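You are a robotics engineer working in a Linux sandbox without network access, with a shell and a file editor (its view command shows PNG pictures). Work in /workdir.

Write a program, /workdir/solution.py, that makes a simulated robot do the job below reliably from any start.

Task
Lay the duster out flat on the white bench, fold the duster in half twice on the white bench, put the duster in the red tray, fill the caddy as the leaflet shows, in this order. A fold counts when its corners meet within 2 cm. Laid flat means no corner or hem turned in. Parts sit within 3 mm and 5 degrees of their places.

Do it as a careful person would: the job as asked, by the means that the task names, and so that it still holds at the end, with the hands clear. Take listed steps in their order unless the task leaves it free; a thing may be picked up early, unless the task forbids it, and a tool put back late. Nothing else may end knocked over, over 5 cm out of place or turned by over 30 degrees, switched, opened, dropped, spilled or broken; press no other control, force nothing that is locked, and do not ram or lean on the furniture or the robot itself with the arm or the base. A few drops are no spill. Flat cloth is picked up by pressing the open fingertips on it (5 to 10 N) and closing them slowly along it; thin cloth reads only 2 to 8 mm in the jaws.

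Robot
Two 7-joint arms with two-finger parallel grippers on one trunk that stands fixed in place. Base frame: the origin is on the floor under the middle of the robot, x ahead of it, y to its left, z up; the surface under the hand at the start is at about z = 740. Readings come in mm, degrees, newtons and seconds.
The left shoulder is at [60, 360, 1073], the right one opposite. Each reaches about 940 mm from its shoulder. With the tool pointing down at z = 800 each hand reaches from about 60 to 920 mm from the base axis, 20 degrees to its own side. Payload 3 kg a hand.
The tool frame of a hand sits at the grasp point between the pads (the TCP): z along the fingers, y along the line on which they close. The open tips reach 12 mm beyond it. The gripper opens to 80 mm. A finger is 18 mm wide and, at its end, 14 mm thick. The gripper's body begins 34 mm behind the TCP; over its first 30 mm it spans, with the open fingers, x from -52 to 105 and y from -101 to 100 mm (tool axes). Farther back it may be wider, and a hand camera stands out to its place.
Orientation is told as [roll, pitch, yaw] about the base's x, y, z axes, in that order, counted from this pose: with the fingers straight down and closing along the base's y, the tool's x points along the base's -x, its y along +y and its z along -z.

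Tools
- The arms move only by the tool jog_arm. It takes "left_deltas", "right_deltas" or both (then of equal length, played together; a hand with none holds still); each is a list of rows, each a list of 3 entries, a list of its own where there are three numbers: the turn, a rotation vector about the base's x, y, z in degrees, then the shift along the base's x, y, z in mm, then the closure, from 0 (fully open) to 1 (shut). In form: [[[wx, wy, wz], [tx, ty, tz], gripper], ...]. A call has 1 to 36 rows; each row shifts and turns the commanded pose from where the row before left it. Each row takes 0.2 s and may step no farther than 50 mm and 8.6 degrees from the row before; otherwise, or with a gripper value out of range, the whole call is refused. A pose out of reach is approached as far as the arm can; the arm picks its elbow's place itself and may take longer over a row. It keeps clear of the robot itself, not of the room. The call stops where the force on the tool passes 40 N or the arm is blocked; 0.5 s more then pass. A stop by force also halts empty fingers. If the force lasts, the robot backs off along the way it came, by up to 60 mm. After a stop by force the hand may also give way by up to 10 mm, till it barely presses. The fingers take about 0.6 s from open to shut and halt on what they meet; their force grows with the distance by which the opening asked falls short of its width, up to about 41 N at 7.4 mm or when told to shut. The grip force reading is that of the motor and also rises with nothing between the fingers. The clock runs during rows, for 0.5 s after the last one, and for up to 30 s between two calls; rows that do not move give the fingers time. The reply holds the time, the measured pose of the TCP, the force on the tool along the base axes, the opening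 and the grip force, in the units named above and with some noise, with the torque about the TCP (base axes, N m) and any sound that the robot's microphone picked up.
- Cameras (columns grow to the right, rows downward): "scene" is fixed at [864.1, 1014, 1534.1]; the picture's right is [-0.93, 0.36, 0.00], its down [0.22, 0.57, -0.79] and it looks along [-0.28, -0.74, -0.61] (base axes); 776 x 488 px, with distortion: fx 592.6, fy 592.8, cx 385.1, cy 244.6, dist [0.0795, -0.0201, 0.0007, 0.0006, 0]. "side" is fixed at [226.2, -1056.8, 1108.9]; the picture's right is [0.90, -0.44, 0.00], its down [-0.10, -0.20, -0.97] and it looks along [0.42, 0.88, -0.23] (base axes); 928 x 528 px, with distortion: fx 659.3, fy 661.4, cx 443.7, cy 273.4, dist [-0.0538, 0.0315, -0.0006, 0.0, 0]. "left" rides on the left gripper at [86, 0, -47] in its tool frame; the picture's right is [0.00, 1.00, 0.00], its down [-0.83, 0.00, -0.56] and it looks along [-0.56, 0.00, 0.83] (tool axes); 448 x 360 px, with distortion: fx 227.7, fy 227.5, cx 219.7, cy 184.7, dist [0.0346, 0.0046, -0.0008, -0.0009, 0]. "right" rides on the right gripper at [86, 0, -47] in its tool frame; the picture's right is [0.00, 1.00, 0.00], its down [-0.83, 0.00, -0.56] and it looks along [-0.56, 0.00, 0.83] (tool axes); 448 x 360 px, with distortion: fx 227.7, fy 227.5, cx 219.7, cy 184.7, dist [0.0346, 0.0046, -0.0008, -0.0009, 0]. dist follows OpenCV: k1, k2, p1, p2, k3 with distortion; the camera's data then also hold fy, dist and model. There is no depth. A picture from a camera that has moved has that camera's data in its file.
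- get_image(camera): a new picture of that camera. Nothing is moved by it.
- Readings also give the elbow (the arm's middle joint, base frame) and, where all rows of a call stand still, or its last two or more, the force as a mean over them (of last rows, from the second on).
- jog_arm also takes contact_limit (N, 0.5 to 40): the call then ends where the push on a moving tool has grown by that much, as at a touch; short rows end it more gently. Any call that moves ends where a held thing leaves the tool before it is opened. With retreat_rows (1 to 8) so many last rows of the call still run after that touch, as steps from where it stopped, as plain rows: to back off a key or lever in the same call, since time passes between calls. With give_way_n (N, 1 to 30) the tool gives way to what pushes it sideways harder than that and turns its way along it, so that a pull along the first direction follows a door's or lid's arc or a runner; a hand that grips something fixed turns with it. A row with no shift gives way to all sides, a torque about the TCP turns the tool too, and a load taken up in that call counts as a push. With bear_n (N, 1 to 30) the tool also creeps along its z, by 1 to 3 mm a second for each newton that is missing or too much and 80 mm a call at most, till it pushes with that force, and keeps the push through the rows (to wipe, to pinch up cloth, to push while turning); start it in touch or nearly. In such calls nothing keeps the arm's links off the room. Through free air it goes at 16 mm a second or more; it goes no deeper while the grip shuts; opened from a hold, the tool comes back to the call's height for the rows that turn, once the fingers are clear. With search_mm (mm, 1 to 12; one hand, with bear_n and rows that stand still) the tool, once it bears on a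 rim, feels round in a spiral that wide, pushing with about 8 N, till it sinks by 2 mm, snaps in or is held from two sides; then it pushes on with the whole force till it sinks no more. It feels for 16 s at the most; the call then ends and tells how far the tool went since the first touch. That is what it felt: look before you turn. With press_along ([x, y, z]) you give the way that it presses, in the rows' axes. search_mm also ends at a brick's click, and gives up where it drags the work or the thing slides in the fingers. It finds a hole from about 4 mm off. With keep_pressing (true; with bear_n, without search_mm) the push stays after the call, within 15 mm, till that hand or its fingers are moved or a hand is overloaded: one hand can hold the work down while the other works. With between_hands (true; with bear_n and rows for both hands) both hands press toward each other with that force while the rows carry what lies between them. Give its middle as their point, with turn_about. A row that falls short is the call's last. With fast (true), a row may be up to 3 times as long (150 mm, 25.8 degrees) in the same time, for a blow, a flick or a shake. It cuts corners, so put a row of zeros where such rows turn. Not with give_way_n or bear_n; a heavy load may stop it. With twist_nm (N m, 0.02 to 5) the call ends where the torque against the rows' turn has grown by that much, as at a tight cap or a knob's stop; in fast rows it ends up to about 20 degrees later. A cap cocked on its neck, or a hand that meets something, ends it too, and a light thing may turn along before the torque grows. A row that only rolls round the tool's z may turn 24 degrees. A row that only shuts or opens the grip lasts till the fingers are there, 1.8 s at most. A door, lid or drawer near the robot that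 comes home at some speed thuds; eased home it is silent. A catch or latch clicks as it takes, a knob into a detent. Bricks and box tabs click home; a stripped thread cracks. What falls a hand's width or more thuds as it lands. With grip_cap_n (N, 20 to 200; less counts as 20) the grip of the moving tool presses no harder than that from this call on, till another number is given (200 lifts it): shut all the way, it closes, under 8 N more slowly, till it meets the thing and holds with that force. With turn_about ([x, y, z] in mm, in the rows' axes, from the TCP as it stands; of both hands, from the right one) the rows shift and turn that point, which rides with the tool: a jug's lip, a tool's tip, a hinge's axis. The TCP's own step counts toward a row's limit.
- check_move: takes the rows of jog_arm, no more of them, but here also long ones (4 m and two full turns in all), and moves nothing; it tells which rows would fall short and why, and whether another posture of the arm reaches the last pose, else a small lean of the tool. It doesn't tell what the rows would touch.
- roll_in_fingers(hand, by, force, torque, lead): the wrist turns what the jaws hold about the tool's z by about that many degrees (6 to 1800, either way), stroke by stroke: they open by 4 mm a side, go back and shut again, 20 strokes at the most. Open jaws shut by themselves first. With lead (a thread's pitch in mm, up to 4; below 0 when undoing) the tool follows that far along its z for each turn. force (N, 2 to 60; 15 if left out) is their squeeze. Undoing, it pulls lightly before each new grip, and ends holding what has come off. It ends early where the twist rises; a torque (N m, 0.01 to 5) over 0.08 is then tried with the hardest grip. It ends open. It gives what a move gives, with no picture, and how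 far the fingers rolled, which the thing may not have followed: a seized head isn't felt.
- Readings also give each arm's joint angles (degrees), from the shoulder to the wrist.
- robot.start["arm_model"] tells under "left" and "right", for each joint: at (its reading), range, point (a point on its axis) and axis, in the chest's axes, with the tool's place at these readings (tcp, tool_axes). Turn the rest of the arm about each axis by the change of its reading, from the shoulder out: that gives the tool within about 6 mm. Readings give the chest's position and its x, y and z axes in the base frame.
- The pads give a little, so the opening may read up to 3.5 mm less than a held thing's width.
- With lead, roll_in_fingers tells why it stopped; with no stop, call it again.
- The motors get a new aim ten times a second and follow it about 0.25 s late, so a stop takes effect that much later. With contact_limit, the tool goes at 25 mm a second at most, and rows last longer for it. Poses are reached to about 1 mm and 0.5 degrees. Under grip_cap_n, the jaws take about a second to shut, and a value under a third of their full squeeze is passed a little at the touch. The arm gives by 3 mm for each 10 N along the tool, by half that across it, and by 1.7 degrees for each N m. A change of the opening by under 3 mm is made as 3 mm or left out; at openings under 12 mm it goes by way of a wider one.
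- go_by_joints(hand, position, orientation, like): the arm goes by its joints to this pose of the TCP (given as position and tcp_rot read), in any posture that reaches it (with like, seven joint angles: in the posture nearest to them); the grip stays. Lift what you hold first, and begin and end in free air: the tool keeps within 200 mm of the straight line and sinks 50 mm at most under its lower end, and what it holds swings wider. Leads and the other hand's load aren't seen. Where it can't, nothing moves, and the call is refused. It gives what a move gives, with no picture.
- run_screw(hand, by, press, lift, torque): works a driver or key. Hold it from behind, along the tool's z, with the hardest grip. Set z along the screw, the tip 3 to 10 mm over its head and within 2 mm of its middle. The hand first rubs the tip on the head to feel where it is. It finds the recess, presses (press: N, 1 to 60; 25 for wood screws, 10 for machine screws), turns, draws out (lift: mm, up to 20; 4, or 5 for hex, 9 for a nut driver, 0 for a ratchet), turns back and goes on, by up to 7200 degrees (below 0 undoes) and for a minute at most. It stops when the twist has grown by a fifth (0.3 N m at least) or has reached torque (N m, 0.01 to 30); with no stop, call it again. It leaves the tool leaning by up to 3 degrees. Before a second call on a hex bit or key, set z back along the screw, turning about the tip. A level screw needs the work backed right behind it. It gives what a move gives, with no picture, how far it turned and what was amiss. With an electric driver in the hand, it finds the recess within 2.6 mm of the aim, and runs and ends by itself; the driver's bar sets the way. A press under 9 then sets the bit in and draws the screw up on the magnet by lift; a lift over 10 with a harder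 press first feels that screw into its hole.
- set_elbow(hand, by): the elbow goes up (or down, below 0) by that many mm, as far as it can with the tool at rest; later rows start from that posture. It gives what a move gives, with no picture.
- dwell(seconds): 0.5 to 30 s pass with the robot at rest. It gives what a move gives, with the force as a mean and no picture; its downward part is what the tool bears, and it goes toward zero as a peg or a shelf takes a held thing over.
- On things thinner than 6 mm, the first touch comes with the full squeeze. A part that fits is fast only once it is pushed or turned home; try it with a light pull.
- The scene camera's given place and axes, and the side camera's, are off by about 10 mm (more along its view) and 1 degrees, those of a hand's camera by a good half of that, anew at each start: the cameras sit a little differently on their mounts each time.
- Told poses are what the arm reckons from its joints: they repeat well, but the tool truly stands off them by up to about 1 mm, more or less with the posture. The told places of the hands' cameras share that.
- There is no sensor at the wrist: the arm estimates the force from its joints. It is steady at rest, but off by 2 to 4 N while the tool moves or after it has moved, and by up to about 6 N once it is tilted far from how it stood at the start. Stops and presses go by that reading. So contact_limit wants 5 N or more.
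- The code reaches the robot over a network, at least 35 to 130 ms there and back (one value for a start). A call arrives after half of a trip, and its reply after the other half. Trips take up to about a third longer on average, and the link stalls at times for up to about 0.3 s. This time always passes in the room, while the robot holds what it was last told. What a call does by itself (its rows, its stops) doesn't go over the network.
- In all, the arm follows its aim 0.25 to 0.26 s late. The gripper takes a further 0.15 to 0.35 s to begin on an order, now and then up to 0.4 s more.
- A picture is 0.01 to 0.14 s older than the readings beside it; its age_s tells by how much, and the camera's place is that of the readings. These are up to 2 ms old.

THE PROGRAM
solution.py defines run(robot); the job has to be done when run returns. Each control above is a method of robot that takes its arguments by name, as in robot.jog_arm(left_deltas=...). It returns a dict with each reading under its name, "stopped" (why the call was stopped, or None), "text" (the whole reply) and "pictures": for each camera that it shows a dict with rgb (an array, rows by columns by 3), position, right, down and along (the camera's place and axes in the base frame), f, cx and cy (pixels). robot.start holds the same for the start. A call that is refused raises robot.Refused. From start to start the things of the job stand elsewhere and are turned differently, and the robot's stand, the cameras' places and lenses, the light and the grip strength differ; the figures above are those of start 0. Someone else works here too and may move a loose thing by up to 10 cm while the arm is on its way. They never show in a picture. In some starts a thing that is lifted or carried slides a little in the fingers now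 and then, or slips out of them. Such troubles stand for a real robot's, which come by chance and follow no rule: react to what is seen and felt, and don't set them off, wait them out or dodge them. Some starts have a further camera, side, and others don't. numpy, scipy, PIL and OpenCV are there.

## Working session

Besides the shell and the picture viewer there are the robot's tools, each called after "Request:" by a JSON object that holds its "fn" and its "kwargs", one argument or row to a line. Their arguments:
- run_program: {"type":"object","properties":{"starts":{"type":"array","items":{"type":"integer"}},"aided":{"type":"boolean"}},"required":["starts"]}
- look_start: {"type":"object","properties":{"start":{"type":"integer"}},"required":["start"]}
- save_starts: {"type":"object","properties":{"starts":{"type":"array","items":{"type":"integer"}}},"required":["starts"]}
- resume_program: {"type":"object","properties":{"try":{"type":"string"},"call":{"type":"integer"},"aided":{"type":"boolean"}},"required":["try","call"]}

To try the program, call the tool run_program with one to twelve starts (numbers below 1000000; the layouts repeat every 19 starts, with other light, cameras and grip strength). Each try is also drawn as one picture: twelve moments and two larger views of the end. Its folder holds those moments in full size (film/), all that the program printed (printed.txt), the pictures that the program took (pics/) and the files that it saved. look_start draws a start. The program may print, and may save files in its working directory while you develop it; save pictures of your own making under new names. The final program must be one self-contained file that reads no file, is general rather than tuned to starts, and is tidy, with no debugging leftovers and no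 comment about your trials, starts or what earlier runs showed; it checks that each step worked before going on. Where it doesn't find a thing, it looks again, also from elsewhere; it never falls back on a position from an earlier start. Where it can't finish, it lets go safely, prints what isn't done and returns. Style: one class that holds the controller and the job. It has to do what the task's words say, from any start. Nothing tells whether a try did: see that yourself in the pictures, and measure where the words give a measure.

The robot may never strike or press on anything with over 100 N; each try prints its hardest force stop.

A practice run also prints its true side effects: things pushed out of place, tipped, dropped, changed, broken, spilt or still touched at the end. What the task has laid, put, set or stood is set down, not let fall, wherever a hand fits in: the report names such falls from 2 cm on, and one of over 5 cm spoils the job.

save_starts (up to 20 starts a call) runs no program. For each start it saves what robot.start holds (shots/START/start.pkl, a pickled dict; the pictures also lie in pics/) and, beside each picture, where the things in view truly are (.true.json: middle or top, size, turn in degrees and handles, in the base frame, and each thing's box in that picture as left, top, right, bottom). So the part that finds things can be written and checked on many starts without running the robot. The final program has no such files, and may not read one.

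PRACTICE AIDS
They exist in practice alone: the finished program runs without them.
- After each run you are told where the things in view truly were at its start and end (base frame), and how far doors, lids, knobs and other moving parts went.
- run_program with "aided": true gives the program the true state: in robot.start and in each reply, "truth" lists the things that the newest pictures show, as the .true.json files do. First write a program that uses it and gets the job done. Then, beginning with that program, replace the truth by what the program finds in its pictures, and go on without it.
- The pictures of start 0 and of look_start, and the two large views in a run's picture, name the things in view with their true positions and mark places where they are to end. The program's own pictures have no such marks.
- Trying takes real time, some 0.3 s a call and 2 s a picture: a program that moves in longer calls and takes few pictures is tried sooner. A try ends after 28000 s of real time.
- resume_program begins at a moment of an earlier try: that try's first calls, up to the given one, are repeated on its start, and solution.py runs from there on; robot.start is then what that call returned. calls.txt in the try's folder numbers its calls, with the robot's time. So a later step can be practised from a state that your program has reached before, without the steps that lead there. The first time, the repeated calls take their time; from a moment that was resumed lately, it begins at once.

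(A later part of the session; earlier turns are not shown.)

Request:
{"fn": "run_program", "kwargs": {
  "starts": [171,172,173,174,176,179,180,181,184,185,188,189],
  "aided": true
}}

```text
start 171: the program ran to its end; ended at 682 s after 388 calls; force stops 3, the hardest at 40 N; side effects: none; picture: runs/052_start171/film.png
truly, at the start (base frame, mm): duster middle [550.0, -4.0, 762.0], its own corners [[452.0, 65.0, 750.0], [511.0, -35.0, 742.0], [512.0, -84.0, 755.0], [622.0, 51.0, 741.0]], 28% lying open; white bench top [648.0, 50.0, 740.0], turned -90.0 degrees; red tray top [498.0, -275.0, 744.0], turned -90.0 degrees; cleaning caddy middle [621.0, 270.0, 757.0], turned -176.0 degrees; alcohol bottle middle [447.0, 396.0, 792.0], turned -6.0 degrees; swab tube middle [419.0, 326.0, 791.0], turned 10.0 degrees; contact cleaner can middle [481.0, 592.0, 794.0], turned -78.0 degrees; inspection loupe middle [413.0, 464.0, 769.0], turned 41.0 degrees; abrasive block middle [525.0, 417.0, 772.0], turned -118.0 degrees; grease pot middle [448.0, 219.0, 770.0], turned 63.0 degrees; terminal brush middle [355.0, 509.0, 781.0], turned -93.0 degrees; red tray middle [498.0, -275.0, 752.0], turned -90.0 degrees; leaflet middle [854.0, 342.0, 873.0], turned -87.0 degrees
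truly, at the end (base frame, mm): duster middle [503.0, -257.0, 748.0], its own corners [[440.0, -165.0, 752.0], [430.0, -179.0, 761.0], [435.0, -173.0, 761.0], [439.0, -162.0, 745.0]], 27% lying open; white bench top [648.0, 50.0, 740.0], turned -90.0 degrees; red tray top [498.0, -276.0, 744.0], turned -90.0 degrees; cleaning caddy middle [621.0, 270.0, 757.0], turned -176.0 degrees; alcohol bottle middle [699.0, 242.0, 796.0], turned -6.0 degrees; swab tube middle [646.0, 238.0, 795.0], turned 10.0 degrees; contact cleaner can middle [596.0, 235.0, 798.0], turned -77.0 degrees; inspection loupe middle [545.0, 231.0, 773.0], turned 39.0 degrees; abrasive block middle [689.0, 307.0, 776.0], turned -176.0 degrees; grease pot middle [620.0, 303.0, 774.0], turned 64.0 degrees; terminal brush middle [550.0, 300.0, 785.0], turned -177.0 degrees; red tray middle [498.0, -276.0, 752.0], turned -90.0 degrees
The job is done.

start 172: the program ran to its end; ended at 873 s after 484 calls; force stops 11, the hardest at 40 N; side effects: kit tray was pushed out of place; kit cloth is still touched; picture: runs/052_start172/film.png
truly, at the start (base frame, mm): duster middle [618.0, -84.0, 762.0], its own corners [[515.0, -71.0, 747.0], [587.0, -127.0, 741.0], [587.0, -180.0, 749.0], [633.0, 16.0, 741.0]], 21% lying open; white bench top [698.0, -50.0, 740.0], turned -90.0 degrees; red tray top [548.0, -375.0, 744.0], turned -90.0 degrees; cleaning caddy middle [615.0, 269.0, 757.0], turned 142.0 degrees; alcohol bottle middle [440.0, 329.0, 792.0], turned 83.0 degrees; swab tube middle [372.0, 362.0, 791.0], turned -125.0 degrees; contact cleaner can middle [422.0, 74.0, 794.0], turned 111.0 degrees; inspection loupe middle [432.0, 415.0, 769.0], turned 81.0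 degrees; abrasive block middle [587.0, 87.0, 772.0], turned -123.0 degrees; grease pot middle [399.0, 484.0, 770.0], turned 10.0 degrees; terminal brush middle [522.0, 475.0, 781.0], turned 139.0 degrees; red tray middle [548.0, -375.0, 752.0], turned -90.0 degrees; leaflet middle [860.0, 168.0, 873.0], turned -90.0 degrees
truly, at the end (base frame, mm): duster middle [611.0, -273.0, 748.0], its own corners [[505.0, -273.0, 741.0], [637.0, -38.0, 762.0], [452.0, -281.0, 747.0], [643.0, -502.0, 755.0]], 46% lying open; red tray top [914.0, -492.0, 744.0], turned -90.0 degrees; cleaning caddy middle [615.0, 269.0, 757.0], turned 142.0 degrees; alcohol bottle middle [440.0, 329.0, 792.0], turned 83.0 degrees; swab tube middle [372.0, 362.0, 791.0], turned -125.0 degrees; contact cleaner can middle [422.0, 74.0, 794.0], turned 111.0 degrees; inspection loupe middle [432.0, 415.0, 769.0], turned 81.0 degrees; abrasive block middle [587.0, 87.0, 772.0], turned -123.0 degrees; grease pot middle [399.0, 484.0, 770.0], turned 10.0 degrees; terminal brush middle [522.0, 475.0, 781.0], turned 139.0 degrees; red tray middle [914.0, -492.0, 752.0], turned -90.0 degrees; leaflet middle [860.0, 168.0, 873.0], turned -90.0 degrees

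start 173: the program ran to its end; ended at 941 s after 537 calls; force stops 7, the hardest at 40 N; side effects: kit loupe is still touched; picture: runs/052_start173/film.png
truly, at the start (base frame, mm): duster middle [625.0, -122.0, 760.0], its own corners [[535.0, -35.0, 753.0], [558.0, -129.0, 742.0], [564.0, -223.0, 744.0], [697.0, -52.0, 741.0]], 24% lying open; white bench top [648.0, -50.0, 740.0], turned -90.0 degrees; red tray top [498.0, -375.0, 744.0], turned -90.0 degrees; cleaning caddy middle [627.0, 150.0, 757.0], turned -177.0 degrees; alcohol bottle middle [479.0, 39.0, 792.0], turned -163.0 degrees; swab tube middle [410.0, 399.0, 791.0], turned -166.0 degrees; contact cleaner can middle [435.0, 150.0, 794.0], turned -65.0 degrees; inspection loupe middle [435.0, 295.0, 769.0], turned 65.0 degrees; abrasive block middle [541.0, 294.0, 772.0], turned 130.0 degrees; grease pot middle [480.0, 481.0, 770.0], turned 82.0 degrees; terminal brush middle [360.0, 384.0, 781.0], turned 119.0 degrees; red tray middle [498.0, -375.0, 752.0], turned -90.0 degrees; leaflet middle [866.0, 223.0, 873.0], turned -90.0 degrees
truly, at the end (base frame, mm): duster middle [507.0, -355.0, 748.0], its own corners [[442.0, -263.0, 747.0], [440.0, -262.0, 745.0], [435.0, -272.0, 758.0], [432.0, -273.0, 755.0]], 27% lying open; white bench top [648.0, -50.0, 740.0], turned -90.0 degrees; red tray top [500.0, -374.0, 744.0], turned -90.0 degrees; cleaning caddy middle [627.0, 150.0, 757.0], turned -177.0 degrees; alcohol bottle middle [479.0, 39.0, 792.0], turned -163.0 degrees; swab tube middle [410.0, 399.0, 791.0], turned -166.0 degrees; contact cleaner can middle [435.0, 150.0, 794.0], turned -65.0 degrees; inspection loupe middle [550.0, 111.0, 793.0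], turned 35.0 degrees; abrasive block middle [541.0, 294.0, 772.0], turned 130.0 degrees; grease pot middle [480.0, 481.0, 770.0], turned 82.0 degrees; terminal brush middle [360.0, 384.0, 781.0], turned 119.0 degrees; leaflet middle [866.0, 223.0, 873.0], turned -90.0 degrees; red tray middle [500.0, -374.0, 752.0], turned -90.0 degrees

start 174: the program ran to its end; ended at 861 s after 498 calls; force stops 4, the hardest at 40 N; side effects: kit tray was pushed out of place; kit cloth is still touched; picture: runs/052_start174/film.png
truly, at the start (base frame, mm): duster middle [673.0, -46.0, 763.0], its own corners [[586.0, -4.0, 756.0], [635.0, -62.0, 741.0], [648.0, -122.0, 763.0], [695.0, 53.0, 741.0]], 24% lying open; white bench top [698.0, -50.0, 740.0], turned -90.0 degrees; red tray top [548.0, -375.0, 744.0], turned -90.0 degrees; cleaning caddy middle [662.0, 286.0, 757.0], turned -173.0 degrees; alcohol bottle middle [450.0, 202.0, 792.0], turned 91.0 degrees; swab tube middle [423.0, 260.0, 791.0], turned -133.0 degrees; contact cleaner can middle [561.0, 433.0, 794.0], turned 146.0 degrees; inspection loupe middle [428.0, -21.0, 769.0], turned -109.0 degrees; abrasive block middle [476.0, 505.0, 772.0], turned 79.0 degrees; grease pot middle [444.0, 399.0, 770.0], turned 61.0 degrees; terminal brush middle [573.0, 63.0, 781.0], turned -148.0 degrees; red tray middle [548.0, -375.0, 752.0], turned -90.0 degrees
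truly, at the end (base frame, mm): duster middle [573.0, -270.0, 744.0], its own corners [[425.0, -449.0, 741.0], [669.0, -401.0, 744.0], [681.0, -99.0, 754.0], [417.0, -124.0, 751.0]], 84% lying open; white bench top [698.0, -50.0, 740.0], turned -90.0 degrees; red tray top [915.0, -492.0, 744.0], turned -89.0 degrees; cleaning caddy middle [662.0, 286.0, 757.0], turned -173.0 degrees; alcohol bottle middle [450.0, 202.0, 792.0], turned 91.0 degrees; swab tube middle [423.0, 260.0, 791.0], turned -133.0 degrees; contact cleaner can middle [561.0, 433.0, 794.0], turned 146.0 degrees; inspection loupe middle [431.0, 62.0, 769.0], turned -109.0 degrees; abrasive block middle [476.0, 505.0, 772.0], turned 79.0 degrees; grease pot middle [444.0, 399.0, 770.0], turned 61.0 degrees; terminal brush middle [573.0, 63.0, 781.0], turned -148.0 degrees; red tray middle [915.0, -492.0, 752.0], turned -89.0 degrees

start 176: the program ran to its end; ended at 670 s after 372 calls; force stops 1, the hardest at 40 N; side effects: none; picture: runs/052_start176/film.png
truly, at the start (base frame, mm): duster middle [614.0, -78.0, 764.0], its own corners [[524.0, -16.0, 752.0], [551.0, -94.0, 742.0], [565.0, -138.0, 741.0], [667.0, -25.0, 741.0]], 23% lying open; white bench top [748.0, -50.0, 740.0], turned -90.0 degrees; red tray top [598.0, -375.0, 744.0], turned -90.0 degrees; cleaning caddy middle [704.0, 179.0, 757.0], turned 116.0 degrees; alcohol bottle middle [466.0, 270.0, 792.0], turned 69.0 degrees; swab tube middle [494.0, 371.0, 791.0], turned 94.0 degrees; contact cleaner can middle [554.0, 224.0, 794.0], turned 12.0 degrees; inspection loupe middle [516.0, 74.0, 769.0], turned -83.0 degrees; abrasive block middle [478.0, 438.0, 772.0], turned 157.0 degrees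; grease pot middle [601.0, 347.0, 770.0], turned -19.0 degrees; terminal brush middle [539.0, 133.0, 781.0], turned 179.0 degrees; leaflet middle [953.0, 213.0, 873.0], turned -98.0 degrees; red tray middle [598.0, -375.0, 752.0], turned -90.0 degrees
truly, at the end (base frame, mm): duster middle [602.0, -361.0, 748.0], its own corners [[536.0, -269.0, 747.0], [534.0, -269.0, 745.0], [530.0, -277.0, 755.0], [527.0, -276.0, 754.0]], 26% lying open; white bench top [748.0, -50.0, 740.0], turned -90.0 degrees; red tray top [597.0, -376.0, 744.0], turned -90.0 degrees; cleaning caddy middle [697.0, 178.0, 757.0], turned 118.0 degrees; alcohol bottle middle [704.0, 95.0, 796.0], turned 68.0 degrees; swab tube middle [678.0, 143.0, 795.0], turned 93.0 degrees; contact cleaner can middle [655.0, 186.0, 798.0], turned 14.0 degrees; inspection loupe middle [628.0, 233.0, 773.0], turned -83.0 degrees; abrasive block middle [759.0, 132.0, 776.0], turned 118.0 degrees; grease pot middle [726.0, 193.0, 774.0], turned -34.0 degrees; terminal brush middle [695.0, 256.0, 785.0], turned -62.0 degrees; red tray middle [597.0, -376.0, 752.0], turned -90.0 degrees
The job is done.

start 179: the program ran to its end; ended at 973 s after 544 calls; force stops 2, the hardest at 40 N; side effects: none; picture: runs/052_start179/film.png
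truly, at the start (base frame, mm): duster middle [676.0, 35.0, 765.0], its own corners [[589.0, 96.0, 752.0], [617.0, 19.0, 755.0], [612.0, -38.0, 741.0], [725.0, 128.0, 741.0]], 23% lying open; white bench top [748.0, 50.0, 740.0], turned -90.0 degrees; red tray top [598.0, -275.0, 744.0], turned -90.0 degrees; cleaning caddy middle [729.0, 270.0, 757.0], turned 75.0 degrees; alcohol bottle middle [626.0, 464.0, 792.0], turned 160.0 degrees; swab tube middle [537.0, 111.0, 791.0], turned -91.0 degrees; contact cleaner can middle [494.0, 430.0, 794.0], turned -141.0 degrees; inspection loupe middle [531.0, 255.0, 769.0], turned 39.0 degrees; abrasive block middle [595.0, 558.0, 772.0], turned 48.0 degrees; grease pot middle [707.0, 508.0, 770.0], turned 25.0 degrees; terminal brush middle [563.0, 491.0, 781.0], turned -69.0 degrees; red tray middle [598.0, -275.0, 752.0], turned -90.0 degrees
truly, at the end (base frame, mm): duster middle [601.0, -269.0, 749.0], its own corners [[520.0, -189.0, 745.0], [526.0, -201.0, 762.0], [516.0, -191.0, 753.0], [525.0, -189.0, 747.0]], 24% lying open; white bench top [748.0, 50.0, 740.0], turned -90.0 degrees; red tray top [596.0, -273.0, 744.0], turned -89.0 degrees; cleaning caddy middle [729.0, 270.0, 757.0], turned 75.0 degrees; alcohol bottle middle [676.0, 206.0, 796.0], turned 160.0 degrees; swab tube middle [691.0, 255.0, 795.0], turned -91.0 degrees; contact cleaner can middle [704.0, 307.0, 798.0], turned -140.0 degrees; inspection loupe middle [718.0, 355.0, 773.0], turned 39.0 degrees; abrasive block middle [744.0, 193.0, 776.0], turned 75.0 degrees; grease pot middle [762.0, 261.0, 774.0], turned 25.0 degrees; terminal brush middle [781.0, 328.0, 785.0], turned -106.0 degrees; red tray middle [596.0, -273.0, 752.0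], turned -89.0 degrees
The job is done.

start 180: the program ran to its end; ended at 864 s after 483 calls; force stops 16, the hardest at 45 N; side effects: kit tray was pushed out of place; kit cloth is still touched; picture: runs/052_start180/film.png
truly, at the start (base frame, mm): duster middle [452.0, -127.0, 763.0], its own corners [[359.0, -64.0, 752.0], [406.0, -143.0, 757.0], [414.0, -190.0, 756.0], [524.0, -72.0, 741.0]], 26% lying open; white bench top [598.0, -50.0, 740.0], turned -90.0 degrees; red tray top [448.0, -375.0, 744.0], turned -90.0 degrees; cleaning caddy middle [528.0, 171.0, 757.0], turned 105.0 degrees; alcohol bottle middle [351.0, 209.0, 792.0], turned 8.0 degrees; swab tube middle [381.0, 494.0, 791.0], turned -41.0 degrees; contact cleaner can middle [332.0, 322.0, 794.0], turned -30.0 degrees; inspection loupe middle [395.0, 305.0, 769.0], turned 2.0 degrees; abrasive block middle [562.0, 402.0, 772.0], turned 174.0 degrees; grease pot middle [388.0, 53.0, 770.0], turned 99.0 degrees; terminal brush middle [477.0, 453.0, 781.0], turned -1.0 degrees; leaflet middle [780.0, 196.0, 873.0], turned -89.0 degrees; red tray middle [448.0, -375.0, 752.0], turned -90.0 degrees
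truly, at the end (base frame, mm): duster middle [574.0, -241.0, 746.0], its own corners [[558.0, -30.0, 761.0], [474.0, -233.0, 757.0], [600.0, -420.0, 741.0], [472.0, -268.0, 751.0]], 38% lying open; white bench top [598.0, -50.0, 740.0], turned -90.0 degrees; red tray top [816.0, -493.0, 744.0], turned -90.0 degrees; cleaning caddy middle [528.0, 171.0, 757.0], turned 105.0 degrees; alcohol bottle middle [351.0, 209.0, 792.0], turned 8.0 degrees; swab tube middle [381.0, 494.0, 791.0], turned -41.0 degrees; contact cleaner can middle [332.0, 322.0, 794.0], turned -30.0 degrees; inspection loupe middle [395.0, 305.0, 769.0], turned 2.0 degrees; abrasive block middle [562.0, 402.0, 772.0], turned 174.0 degrees; grease pot middle [388.0, 53.0, 770.0], turned 99.0 degrees; terminal brush middle [477.0, 453.0, 781.0], turned -1.0 degrees; red tray middle [816.0, -493.0, 752.0], turned -90.0 degrees; leaflet middle [780.0, 196.0, 873.0], turned -89.0 degrees

start 181: the program ran to its end; ended at 941 s after 553 calls; force stops 9, the hardest at 40 N; side effects: kit tray was pushed out of place; picture: runs/052_start181/film.png
truly, at the start (base frame, mm): duster middle [624.0, -121.0, 763.0], its own corners [[550.0, -24.0, 741.0], [583.0, -131.0, 741.0], [564.0, -223.0, 742.0], [707.0, -76.0, 741.0]], 28% lying open; white bench top [748.0, -50.0, 740.0], turned -90.0 degrees; red tray top [598.0, -375.0, 744.0], turned -90.0 degrees; cleaning caddy middle [720.0, 296.0, 757.0], turned 38.0 degrees; alcohol bottle middle [424.0, 51.0, 792.0], turned 112.0 degrees; swab tube middle [543.0, 407.0, 791.0], turned 70.0 degrees; contact cleaner can middle [493.0, 125.0, 794.0], turned -135.0 degrees; inspection loupe middle [443.0, 259.0, 769.0], turned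 122.0 degrees; abrasive block middle [518.0, 330.0, 772.0], turned 28.0 degrees; grease pot middle [640.0, 71.0, 770.0], turned -168.0 degrees; terminal brush middle [708.0, 56.0, 781.0], turned -96.0 degrees; red tray middle [598.0, -375.0, 752.0], turned -90.0 degrees; leaflet middle [971.0, 241.0, 873.0], turned -91.0 degrees
truly, at the end (base frame, mm): duster middle [605.0, -169.0, 741.0], its own corners [[442.0, 4.0, 745.0], [438.0, -330.0, 751.0], [768.0, -337.0, 749.0], [763.0, -18.0, 750.0]], 100% lying open; white bench top [748.0, -50.0, 740.0], turned -90.0 degrees; red tray top [943.0, -491.0, 744.0], turned -90.0 degrees; cleaning caddy middle [720.0, 296.0, 757.0], turned 38.0 degrees; alcohol bottle middle [660.0, 444.0, 792.0], turned 112.0 degrees; swab tube middle [543.0, 407.0, 791.0], turned 70.0 degrees; contact cleaner can middle [493.0, 125.0, 794.0], turned -135.0 degrees; inspection loupe middle [443.0, 259.0, 769.0], turned 122.0 degrees; abrasive block middle [518.0, 330.0, 772.0], turned 28.0 degrees; grease pot middle [599.0, 145.0, 770.0], turned -164.0 degrees; terminal brush middle [538.0, 205.0, 781.0], turned -180.0 degrees

start 184: the program ran to its end; ended at 822 s after 443 calls; force stops 10, the hardest at 40 N; side effects: kit tray was pushed out of place; kit cloth is still touched; picture: runs/052_start184/film.png
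truly, at the start (base frame, mm): duster middle [653.0, 4.0, 761.0], its own corners [[553.0, 67.0, 760.0], [603.0, -29.0, 757.0], [617.0, -88.0, 774.0], [732.0, 54.0, 741.0]], 29% lying open; white bench top [698.0, 0.0, 740.0], turned -90.0 degrees; red tray top [548.0, -325.0, 744.0], turned -90.0 degrees; cleaning caddy middle [687.0, 360.0, 757.0], turned -128.0 degrees; alcohol bottle middle [385.0, 302.0, 792.0], turned -64.0 degrees; swab tube middle [496.0, 564.0, 791.0], turned -122.0 degrees; contact cleaner can middle [603.0, 117.0, 794.0], turned 169.0 degrees; inspection loupe middle [453.0, 428.0, 769.0], turned 112.0 degrees; abrasive block middle [527.0, 83.0, 772.0], turned 88.0 degrees; grease pot middle [495.0, 359.0, 770.0], turned -13.0 degrees; terminal brush middle [507.0, 269.0, 781.0], turned -56.0 degrees; red tray middle [548.0, -325.0, 752.0], turned -90.0 degrees
truly, at the end (base frame, mm): duster middle [575.0, -200.0, 746.0], its own corners [[630.0, -317.0, 750.0], [582.0, -109.0, 746.0], [530.0, 5.0, 748.0], [388.0, -292.0, 741.0]], 64% lying open; white bench top [698.0, 0.0, 740.0], turned -90.0 degrees; red tray top [916.0, -444.0, 744.0], turned -90.0 degrees; cleaning caddy middle [687.0, 360.0, 757.0], turned -128.0 degrees; alcohol bottle middle [385.0, 302.0, 792.0], turned -64.0 degrees; swab tube middle [496.0, 564.0, 791.0], turned -122.0 degrees; contact cleaner can middle [603.0, 117.0, 794.0], turned 169.0 degrees; inspection loupe middle [453.0, 428.0, 769.0], turned 112.0 degrees; abrasive block middle [527.0, 83.0, 772.0], turned 88.0 degrees; grease pot middle [495.0, 359.0, 770.0], turned -13.0 degrees; terminal brush middle [507.0, 269.0, 781.0], turned -56.0 degrees; red tray middle [916.0, -444.0, 752.0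], turned -90.0 degrees; leaflet middle [918.0, 259.0, 873.0], turned -90.0 degrees

start 185: the program ran to its end; ended at 846 s after 462 calls; force stops 5, the hardest at 42 N; side effects: kit tray was pushed out of place; kit cloth is still touched; picture: runs/052_start185/film.png
truly, at the start (base frame, mm): duster middle [607.0, -3.0, 762.0], its own corners [[516.0, 66.0, 750.0], [580.0, -25.0, 741.0], [570.0, -127.0, 741.0], [670.0, 80.0, 741.0]], 26% lying open; white bench top [698.0, 50.0, 740.0], turned -90.0 degrees; red tray top [548.0, -275.0, 744.0], turned -90.0 degrees; cleaning caddy middle [620.0, 453.0, 757.0], turned 106.0 degrees; alcohol bottle middle [478.0, 473.0, 792.0], turned 65.0 degrees; swab tube middle [490.0, 606.0, 791.0], turned 148.0 degrees; contact cleaner can middle [523.0, 144.0, 794.0], turned -116.0 degrees; inspection loupe middle [450.0, 317.0, 769.0], turned 26.0 degrees; abrasive block middle [518.0, 225.0, 772.0], turned 93.0 degrees; grease pot middle [440.0, 192.0, 770.0], turned -119.0 degrees; terminal brush middle [653.0, 139.0, 781.0], turned -38.0 degrees; leaflet middle [835.0, 369.0, 873.0], turned -92.0 degrees; red tray middle [548.0, -275.0, 752.0], turned -90.0 degrees
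truly, at the end (base frame, mm): duster middle [544.0, -193.0, 743.0], its own corners [[678.0, -361.0, 748.0], [384.0, -354.0, 741.0], [383.0, -23.0, 748.0], [679.0, -56.0, 767.0]], 89% lying open; white bench top [698.0, 50.0, 740.0], turned -90.0 degrees; red tray top [913.0, -393.0, 744.0], turned -90.0 degrees; cleaning caddy middle [620.0, 453.0, 757.0], turned 106.0 degrees; alcohol bottle middle [478.0, 473.0, 792.0], turned 65.0 degrees; swab tube middle [490.0, 606.0, 791.0], turned 148.0 degrees; contact cleaner can middle [523.0, 144.0, 794.0], turned -116.0 degrees; inspection loupe middle [450.0, 317.0, 769.0], turned 26.0 degrees; abrasive block middle [518.0, 225.0, 772.0], turned 93.0 degrees; grease pot middle [440.0, 192.0, 770.0], turned -119.0 degrees; terminal brush middle [653.0, 139.0, 781.0], turned -38.0 degrees; red tray middle [913.0, -393.0, 752.0], turned -90.0 degrees

start 188: the program ran to its end; ended at 865 s after 458 calls; force stops 29, the hardest at 40 N; side effects: kit tray was pushed out of place; kit cloth is still touched; picture: runs/052_start188/film.png
truly, at the start (base frame, mm): duster middle [489.0, -39.0, 763.0], its own corners [[382.0, -2.0, 757.0], [453.0, -65.0, 750.0], [462.0, -127.0, 758.0], [541.0, 44.0, 741.0]], 28% lying open; white bench top [598.0, -50.0, 740.0], turned -90.0 degrees; red tray top [448.0, -375.0, 744.0], turned -90.0 degrees; cleaning caddy middle [582.0, 359.0, 757.0], turned -18.0 degrees; alcohol bottle middle [295.0, 4.0, 792.0], turned -6.0 degrees; swab tube middle [302.0, 119.0, 791.0], turned 82.0 degrees; contact cleaner can middle [524.0, 51.0, 794.0], turned 27.0 degrees; inspection loupe middle [514.0, 118.0, 769.0], turned -49.0 degrees; abrasive block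 middle [630.0, 115.0, 772.0], turned -26.0 degrees; grease pot middle [447.0, 201.0, 770.0], turned -146.0 degrees; terminal brush middle [417.0, 81.0, 781.0], turned -93.0 degrees; leaflet middle [833.0, 283.0, 873.0], turned -91.0 degrees; red tray middle [448.0, -375.0, 752.0], turned -90.0 degrees
truly, at the end (base frame, mm): duster middle [447.0, -291.0, 944.0], its own corners [[468.0, -457.0, 782.0], [497.0, -136.0, 790.0], [429.0, -132.0, 1096.0], [429.0, -456.0, 1111.0]], 16% lying open; white bench top [598.0, -50.0, 740.0], turned -90.0 degrees; red tray top [814.0, -495.0, 744.0], turned -90.0 degrees; cleaning caddy middle [582.0, 359.0, 757.0], turned -18.0 degrees; alcohol bottle middle [295.0, 4.0, 792.0], turned -6.0 degrees; swab tube middle [302.0, 119.0, 791.0], turned 82.0 degrees; contact cleaner can middle [524.0, 51.0, 794.0], turned 27.0 degrees; inspection loupe middle [514.0, 118.0, 769.0], turned -49.0 degrees; abrasive block middle [630.0, 115.0, 772.0], turned -26.0 degrees; grease pot middle [447.0, 201.0, 770.0], turned -146.0 degrees; terminal brush middle [417.0, 81.0, 781.0], turned -93.0 degrees

start 189: the program ran to its end; ended at 911 s after 474 calls; force stops 4, the hardest at 40 N; side effects: kit tray was pushed out of place; kit cloth is still touched; picture: runs/052_start189/film.png
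truly, at the start (base frame, mm): duster middle [638.0, -7.0, 763.0], its own corners [[547.0, 38.0, 754.0], [589.0, -32.0, 741.0], [573.0, -69.0, 741.0], [720.0, 55.0, 741.0]], 25% lying open; white bench top [748.0, -50.0, 740.0], turned -90.0 degrees; red tray top [598.0, -375.0, 744.0], turned -90.0 degrees; cleaning caddy middle [682.0, 345.0, 757.0], turned -65.0 degrees; alcohol bottle middle [502.0, 349.0, 792.0], turned -132.0 degrees; swab tube middle [463.0, 261.0, 791.0], turned 66.0 degrees; contact cleaner can middle [541.0, 229.0, 794.0], turned 13.0 degrees; inspection loupe middle [551.0, 128.0, 769.0], turned -101.0 degrees; abrasive block middle [646.0, 156.0, 772.0], turned -169.0 degrees; grease pot middle [484.0, 61.0, 770.0], turned 123.0 degrees; terminal brush middle [451.0, 141.0, 781.0], turned -140.0 degrees; red tray middle [598.0, -375.0, 752.0], turned -90.0 degrees
truly, at the end (base frame, mm): duster middle [588.0, -206.0, 742.0], its own corners [[413.0, -47.0, 748.0], [748.0, -52.0, 750.0], [715.0, -308.0, 751.0], [437.0, -380.0, 741.0]], 94% lying open; white bench top [748.0, -50.0, 740.0], turned -90.0 degrees; red tray top [946.0, -491.0, 744.0], turned -90.0 degrees; cleaning caddy middle [682.0, 345.0, 757.0], turned -65.0 degrees; alcohol bottle middle [502.0, 349.0, 792.0], turned -132.0 degrees; swab tube middle [463.0, 261.0, 791.0], turned 66.0 degrees; contact cleaner can middle [541.0, 229.0, 794.0], turned 13.0 degrees; inspection loupe middle [551.0, 128.0, 769.0], turned -101.0 degrees; abrasive block middle [646.0, 156.0, 772.0], turned -169.0 degrees; grease pot middle [480.0, 449.0, 770.0], turned 123.0 degrees; terminal brush middle [451.0, 141.0, 781.0], turned -140.0 degrees; red tray middle [946.0, -491.0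, 752.0], turned -90.0 degrees; leaflet middle [975.0, 285.0, 873.0], turned -93.0 degrees
```

```bash
cd /workdir && python3 k9.py 052 172 174 180 181 184 185 188 189 173 179 171 176 2>&1 | cut -c1-2600
```

```text
===== 172 51:do 77:do!!!!(miss) 94:do!!!! 122:ends! 156:do 192:do 214:ends! 244:hem!~! 295:square_up
  304 FOLD0 L10(miss)~
  330 FOLD0 L10 c[[8.4, 1.5], [7.3, 5]] 9 S1 [-3 -2 2 -1] [3 3.3 2.6 2.3] sh -1 cr 0~!~ S1 [-4 -0 3 -2] [3.3 2.9 2.8 3.3] sh -2 cr 0 [V1 0 True true 9] 378:slewr-93 S1 [-4 -3 -2 -2] [2.3 3.4 2.5 3.7] sh -7 cr 3 392:NOFOLD 392:slewr-3 S1 [ 3 -2 -9 0] [2.1 5.5 4.5 2.6] sh -5 cr 0
  401 FOLD1 L0 LL0 c[[0.2, -9.5], [1.7, 5.5]] -12 S2 [-5 1 2 11] [5.6 9 2.2 3.4] sh 2 cr 563~~ S2 [-5 -0 3 14] [4.6 1.7 2.1 2.7] sh 1 cr 0 [V2 0 False true 18] 452:do! 478:do 502:ends! 527:edge 556:edge! 589:hem~!~~ 647:NOFOLD 647:NOFOLD 647:slewr2
  657 FOLD0 L10 c[[5, -0], [12.7, 9.4]] -7 S1 [ 3 -2 4 2] [7.7 4.5 2.7 3.7] sh 0 cr 36~~ S1 [ 5 -3 2 4] [7.3 3.9 2.3 4.7] sh 2 cr 0 [V1 0 False true 18] 710:hem!(miss) 730:hem 747:do 772:do 804:ends! 830:hem 845:ends 872:END
===== 174! 72:do 96:do 120:ends! 147:hem! 183:square_up
  193 FOLD0 L10 c[[3.3, -2.7], [6.3, 2.6]] 3 S1 [-1 -1 -0 -1] [3.9 3.9 2.4 1.7] sh -3 cr 1799~~ S1 [-5 1 0 -2] [2.8 3 2.7 3 ] sh -4 cr 1342 [V1 0 False true 69] 240:hem(miss) 257:hem(miss) 273:hem~~~
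  327 FOLD0 L20 c[[2.5, -1.5], [6.5, 0.9]] 12 S1 [-2 5 4 0] [2.9 4.2 4.4 3.8] sh 1 cr 0~!~ S1 [-1 3 4 1] [1.8 2 4.2 3.7] sh 3 cr 0 [V1 0 True true 16] 380:slewr-92 S1 [-3 2 -1 4] [2.6 1.7 5 4 ] sh -1 cr 265
  393 FOLD1 L0 LL0 c[[2.5, -0.3], [0.1, 5]] -7 S2 [-1 -2 5 3] [2.2 2.2 9.1 3.9] sh -15 cr 255~~ S2 [-2 -2 5 4] [ 2.4 2 11.5 3.8] sh -12 cr 783 [V2 0 False true 16] 446:do 468:ends! 493:edge! 520:hem(miss) 541:hem!~! 577:square_up
  587 FOLD0 L20 c[[5, -0], [4.5, 1.5]] 1 S1 [-1 1 7 1] [4.3 4 3.1 4.2] sh 0 cr 0~~ S1 [-1 0 5 2] [3.8 1.5 4.4 4.6] sh 1 cr 0 [V1 0 True true 23] 629:slewr-88 S1 [-2 -1 3 3] [3.5 2.1 3.9 4.4] sh -4 cr 94
  642 FOLD1 L6 LL0 c[[1.4, 1.6], [-0.1, 3]] -5 S2 [ 2 -2 6 9] [13.4 5.3 1.8 3.2] sh -1 cr 277~~ S2 [8 0 0 5] [ 3.7 13.3 2.5 2.8] sh -2 cr 0 [V2 0 False true 28] 697:do 721:do 747:ends! 789:hem!(miss) 806:edge! 840:hem 861:END
===== 180 61:do 87:do!!!(miss) 107:do!! 141:ends!~~~!
  199 FOLD0 L0 c[[-6, 0.3], [6, 3.2]] 6 215:set_down S1 [-3 -3 0 -0] [4.4 2.4 7.7 2.4] sh 2 cr 695~!~! S1 [-2 -3 1 0] [2.7 1.6 7.5 2.4] sh -1 cr 177 [V1 0 True true 16] 256:slewr-85!!!!! S1 [-2 -4 -3 1] [3.2 4.9 4 3.9] sh -12 cr 0
  275 FOLD1 L6 LL1 LL0 c[[4.2, 5.9], [-14.5, 16.9]] -23 S2 [-4 -6 11 -2] [8.8 4.3 5.2 2.7] sh -6 cr 435~~ S2 [ 1 -7 1 -0] [4.1 6.6 4.7 1.8] sh -1 cr 383 [V2 0 True true 21] 340:slewr-22 S2 [ 0 -6 3 -2] [3.7 5.2 5.5 1.9] sh -2 cr 267 366:draw_in S2 [26 -7 -6 -2] [13 4.9 8.4 1.3] sh 2 cr 50 
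  intray 116 [V2 4 False true 30] 393:do!(miss) 409:do 459:do 488:do 515:do 540:ends! 567:do 590:do 621:ends! 646:edge!! 671:hem~!~ 716:ends 754:edge! 774:do 797:do 820:ends! 847:ends 863:END
===== 181!!!! 158:do 184:do 206:ends! 231:hem 254:hem! 277:hem(miss) 297:hem!~ 331:square_up
  340 FOLD0 L10 c[[5.6, -1.9], [7, 0.2]] 7 S1 [ -1 -7 -11 -10] [10.1 4.3 5.1 4.2] sh -9 cr 266~~ S1 [ -1 -6 -14 -7] [11.8 3.5 5.1 3.9] sh -6 cr 86 [V1 0 False true 20] 385:hem(miss) 403:hem 426:hem 452:hem! 481:hem!! 498:set_down 515:do!! 543:do 564:ends! 604:hem!~!~ 656:square_up
  674 FOLD0 L10 c[[0, 0], [0, 0]] 9 S1 [ 4 -0 4 0] [13 3.6 4.8 3.1] sh 7 cr 0~~ S1 [ 3 -1 1 3] [10.6 4.2 4.6 3.7] sh 7 cr 0 [V1 0 False true 25] 722:hem(miss) 737:hem(miss) 753:edge 769:do 792:do 815:ends!
  843 FOLD0 L10! c[[9.6, -16], [4.6, 1.8]] -10 S1 [-3 -2 3 5] [7.5 4 1.8 5.1] sh 3 cr 0~ S1 [-6 -1 2 6] [4.2 4.7 1.9 5.8] sh 3 cr 0 [V1 0 False true 17] 881:ends! 908:hem 930:square_up! 941:END
===== 184 53:do 77:do(miss) 90:do! 118:ends! 151:ends! 187:edge! 212:square_up
  221 FOLD0 L10 c[[2.5, -2.5], [4.5, -1.5]] 4 S1 [-2 -1 0 -4] [4.3 3.1 2.1 3.2] sh -1 cr 1169~~ S1 [-2 -0 -1 -4] [2.6 3.2 1.7 2.6] sh 0 cr 933 [V1 0 False true 56] 271:hem(miss) 288:hem(miss) 303:hem(miss) 320:do!(miss) 335:do 359:do!! 384:ends! 411:hem! 433:hem!~!~
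  481 FOLD0 L10 c[[6.7, -14.2], [8.5, -0.6]] -10 S1 [ 3 -2 4 -0] [4.1 6.6 3.2 4.7] sh 1 cr 40~!~ S1 [ 4 -3 3 1] [4 4.7 3.2 4.8] sh 0 cr 0 [V1 0 True true 13] 534:slewr-94!! S1 [-2 -4 -7 -2] [1.9 3.9 2.9 2.7] sh -7 cr 0
  551 FOLD1 L6 LL0 569:set_down S2 [ 79 10 170 -67] [10.1 4.2 6.3 15.4] sh 40 cr 1807 587:do 615:do 636:ends! 665:ends!! 698:ends! 735:do(miss) 750:do 771:do 799:ends! 821:END
===== 185 53:do 76:ends! 102:hem!~ 143:square_up
  152 FOLD0 L10 c[[7.6, -16.5], [9.1, -1.4]] -11 S1 [ 4 -2 1 -1] [4.4 5.5 2.9 5.6] sh -2 cr 0~~ S1 [ 3 -3 1 0] [6.9 3.3 2.9 6.4] sh 1 cr 0 [V1 0 True true 15] 207:slewr-96! S1 [ 0 -4 -2 1] [5.4 3 1.7 5.6] sh -3 cr 0
  223 FOLD1 L6 LL0 c[[8.5, -0.1], [1.1, -1.9]] 2 S2 [ 3 0 0 -3] [6.1 2.2 1.4 1.9] sh 3 cr 212~~ S2 [ 1 -3 2 -0] [2.3 1.8 2.8 1.7] sh 5 cr 0 [V2 0 True true 6] 280:slewr-1 S2 [ 3 -0 1 -3] [2.6 2.1 1.5 1.1] sh 4 cr 0 309:draw_in S2 [ 8 -4 -8 -1] [ 4.7 5.6 12.2 1.9] sh -8 cr 0 
  intray 95 [V2 4 False true 10] 335:do!(miss) 353:do 401:do 433:do 456:ends! 482:edge! 512:hem!(miss) 529:hem 556:hem(miss) 572:edge 586:do 608:do 634:ends! 658:set_down 682:edge 700:ends! 730:do 751:do 773:ends! 801:hem! 826:hem! 845:END
===== 188 48:do 71:do 94:ends! 123:edge 139:hem!! 157:set_down 176:do! 219:do! 243:ends! 269:hem!~!~!~!
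  330 FOLD0 L10 c[[7.9, 4.1], [18.2, 18.7]] -14 S1 [-5 4 6 -1] [4.1 4.4 3.3 2.7] sh 0 cr 9~!~! S1 [-2 4 5 -2] [2.5 2.7 4.5 2.8] sh -1 cr 12 [V1 0 True true 10] 369:slewr-93!!!!! S1 [-4 -1 -7 6] [4.6 6.2 4.8 4.9] sh -15 cr 674
  388 FOLD1 L6 LL0 c[[5.9, -19.6], [-3.6, -1.8]] -25 S2 [25 -3 0 2] [11.2 11.8 9 2.9] sh -9 cr 149~~! S2 [18 -1 -5 5] [ 7.8 11 9.5 3.1] sh -9 cr 0 [V2 0 False true 33] 447:do! 472:do 510:ends! 539:edge! 569:ends! 603:edge! 629:do!!!!!(miss) 648:do!! 675:ends! 713:hem!~!~~~~!
  802 FOLD0 L10 c[[17.4, 7.5], [0.5, 6.1]] 1 S1 [ 6 2 -12 -3] [9.8 3.5 4.4 3.8] sh 9 cr 56~!~! S1 [ 13 2 -12 -2] [6.4 3.3 4.4 4.6] sh 11 cr 0 [V1 0 False true 19] 852:hem! 864:END
===== 189! 89:do 113:do 137:ends! 165:hem 189:hem!!(miss)~~~ 245:hem!
  272 FOLD0 L10 c[[6.2, -4.1], [3.6, 7.3]] -1 S1 [ 3 1 2 -3] [3.7 6.1 4.1 2.5] sh -4 cr 66~~ S1 [ 0 2 1 -3] [2.6 4 4.4 3.4] sh -4 cr 0 [V1 0 True true 7] 327:slewr-93 S1 [ 6 -9 -26 -1] [ 3.9 9.4 11.9 3.4] sh -21 cr 720 340:hem(miss) 357:hem~
  397 FOLD0 L6 c[[5.1, 1.7], [15.1, 11.2]] 0 S1 [-2 7 4 5] [2.9 3.9 3.5 6.6] sh 5 cr 0~~ S1 [-5 8 2 7] [2.2 2.5 5 6.5] sh 2 cr 0 [V1 0 False true 25] 446:hem 470:ends! 499:do 521:ends! 556:hem! 584:square_up 593:NOFOLD 593:slewr3 603:square_up 612:NOFOLD 612:slewr2
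  621 FOLD0 L10 c[[1, -11.5], [14.1, -9.5]] 6 S1 [-2 -3 6 5] [4.2 3.9 5.4 4.2] sh 6 cr 0~~ S1 [-4 -0 1 4] [2 2.6 5.1 4.4] sh 2 cr 0 [V1 0 True true 18] 669:slewr-90 S1 [-4 -3 -1 5] [3.2 2.2 4.4 4.9] sh -3 cr 0
  681 FOLD1 L0 LL0 c[[3.7, -2.8], [1.3, 10.1]] -20 S2 [12 -4 0 3] [ 5 4 10.1 2.3] sh -6 cr 15~~ S2 [12 -3 1 3] [ 4.5 2.8 10.9 2.2] sh -4 cr 170 [V2 0 False true 23] 732:do 755:do 794:ends! 821:ends(miss) 854:edge 891:hem! 910:END
===== 173 50:do 77:do 101:ends! 133:edge! 157:hem!~ 198:NOFOLD 198:slewr5~~
  228 FOLD0 L10(miss)~
  259 FOLD0 L10 c[[15.9, 12.7], [2.5, 14.4]] 8 S1 [-5 -0 2 -5] [1.4 1.8 3.2 3.4] sh 2 cr 0~~! S1 [-6 -1 -0 -2] [1.4 3 3.2 3.9] sh 1 cr 0 [V1 0 True true 35] 307:slewr-87 S1 [ 1 -20 -28 -1] [ 3.9 4.8 16 3.4] sh -17 cr 1037 320:hem(miss) 343:hem 368:ends(miss) 389:ends(miss) 415:ends! 443:hem 458:hem 465:hem~~!
  512 FOLD0 L10(miss)~!~~~~ 581:square_up 581:hem!!(miss)~~~ 639:square_up!
  654 FOLD0 L10(miss)~ 678:hem~
  717 FOLD0 L6 c[[9.7, 2.9], [6.6, 8.1]] 4 S1 [-0 -1 2 -2] [3.8 4.1 3.8 2.7] sh -2 cr 31~~! S1 [-4 -1 1 -2] [3 2.7 3.4 2.6] sh -3 cr 0 [V1 0 True true 7] 768:slewr-85 S1 [-4 -1 -0 -3] [2.7 4.1 2.6 3.7] sh -9 cr 235
  780 FOLD1 L6 LL0 c[[1.8, -4.9], [-5.1, 9.8]] -14 S2 [ 3 -6 3 6] [1.6 3.3 4.1 1.7] sh 4 cr 0~~ S2 [ 3 -6 2 4] [2.5 2.2 2.4 1.7] sh 2 cr 0 [V2 0 True true 14] 827:slewr-5 S2 [-6 2 3 3] [2 2.4 2.1 2.8] sh -4 cr 0 856:draw_in S2 [3 2 2 4] [8.2 2.3 3.5 3.2] sh 7 cr 0 
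  intray 108 [V2 4 True true 14] 941:END
===== 179! 71:do 101:do 124:ends! 153:edge! 177:hem~~~ 237:square_up!
  247 FOLD0 L10 c[[9.4, 6.1], [12.3, 13.6]] -2 S1 [-2 -0 2 -2] [3 3.1 2.6 2.1] sh -1 cr 0~~ S1 [-6 -1 -0 -0] [3 2.2 2.6 2.3] sh 0 cr 0 [V1 0 True true 8] 301:slewr-92 S1 [-5 -2 -1 -0] [2.9 1.9 2.5 2.1] sh -5 cr 148
  313 FOLD1 L0 LL0 c[[1.4, -6.4], [2.5, 0.6]] -8 S2 [ 1 -2 7 1] [4.5 6.4 7.2 3 ] sh -3 cr 126~~ S2 [-0 -4 7 3] [5.4 2.5 7.2 2.9] sh -1 cr 0 [V2 0 True true 20] 368:slewr-6 S2 [ 0 -4 7 1] [5.3 2.6 7.3 2.6] sh -2 cr 0 396:draw_in S2 [18 1 1 -2] [13.2 4.5 6.4 1.3] sh 7 cr 77 
  intray 100 [V2 4 False true 23] 421:do 467:do!(miss) 481:do 505:ends! 538:hem!
  561 FOLD0 L10 c[[8.6, 5.7], [-4, -0.8]] 3 S1 [-2 -3 0 -3] [5.8 1.4 3.3 3.9] sh -1 cr 8~~ S1 [-2 -3 0 -3] [1.8 2.5 3.5 3.7] sh 1 cr 0 [V1 0 True true 9] 612:slewr-91 S1 [-3 -5 -2 -2] [1.8 2.4 1.8 3.8] sh -6 cr 0
  627 FOLD1 L0 LL0 c[[-0.4, 5.5], [1, 0.6]] 4 S2 [ 6 -2 0 2] [ 1.9 2.9 10.9 2.7] sh 3 cr 859~~ S2 [ 3 -0 2 0] [2.6 1.5 6.1 2.8] sh 4 cr 269 [V2 0 True true 21] 683:slewr-2 S2 [ 1 0 3 -0] [5.8 2.3 2.5 1 ] sh 2 cr 245 712:draw_in S2 [ 0 -2 -1 -6] [2.5 2.3 3.6 8.1] sh 2 cr 321 
  intray 87 [V2 4 True true 15]!!!!!!! 973:END
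===== 171 54:do 78:do 102:ends! 137:hem!~ 181:square_up!
  195 FOLD0 L10 c[[14.4, 4.6], [4.9, 4.5]] 3 S1 [-0 -5 1 -2] [4.4 3.6 2.6 3.2] sh -2 cr 1921~~ S1 [-4 -1 -1 -0] [2.7 2.9 3.5 4.1] sh 3 cr 0 [V1 0 True true 18] 253:slewr-85! S1 [-3 -3 -8 1] [ 2.8 11.5 2.3 2.4] sh -7 cr 0 267:slewr-32 S1 [-3 -3 -6 0] [2.5 3.6 2.3 3.4] sh -11 cr 190
  277 FOLD1 L6 LL0 c[[5.4, 1.3], [-2.9, -1.2]] -1 S2 [ 4 -5 1 4] [ 3.3 11.7 8.4 1.4] sh 1 cr 541~~ S2 [ 6 -3 -0 4] [4.1 7.1 3.4 1.5] sh -2 cr 0 [V2 0 True true 14] 335:slewr-4 S2 [-4 1 5 5] [7.4 3.7 1.5 3.3] sh 3 cr 0 368:draw_in S2 [7 2 2 4] [10.5 4.4 4.6 3.4] sh 8 cr 0 
  intray 110 [V2 4 True true 19]!!!!!!! 682:END
===== 176! 87:do 116:do 140:ends! 168:hem!(miss) 187:hem~ 222:square_up 241:NOFOLD 241:NOFOLD 241:NOFOLD 241:NOFOLD 241:slewr0 250:square_up
  250 FOLD0 L20 c[[1, 2], [1.5, -1.5]] 1 S1 [-1 -6 0 -1] [6.8 5.5 4.3 2.6] sh 9 cr 72~~ S1 [-4 -4 -0 0] [3.7 6 4.7 2.6] sh 11 cr 0 [V1 0 True true 6] 305:NOFOLD 305:slewr-91 S1 [-6 -5 -2 1] [4.2 5 3 2.7] sh 5 cr 0
  317 FOLD1 L6 LL0 c[[3.9, 3.8], [2, 0.1]] 0 S2 [ 3 -1 2 3] [2 7.3 6.4 1.5] sh -2 cr 115~~ S2 [ 1 -3 3 4] [2.6 2 1.9 1.9] sh 1 cr 0 [V2 0 True true 11] 367:slewr-4 S2 [ 4 3 0 -3] [1.8 1.8 2.2 1.7] sh 2 cr 0 397:draw_in S2 [ 2 -0 5 3] [2.6 4.6 2.6 6 ] sh -5 cr 0 
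  intray 103 [V2 4 True true 11]!left_position: [627.0, 233.5, 791.7]
left_tcp_rot: [0.2, -0.9, -28.6]
left_wrist_force: [7.8, -3.6, 5.4]
left_mean force: [1.15, 0.94, 7.39]
left_torque: [-0.16, 0.24, -0.1]
left_grip_widt
!!!!!!! 670:END
```

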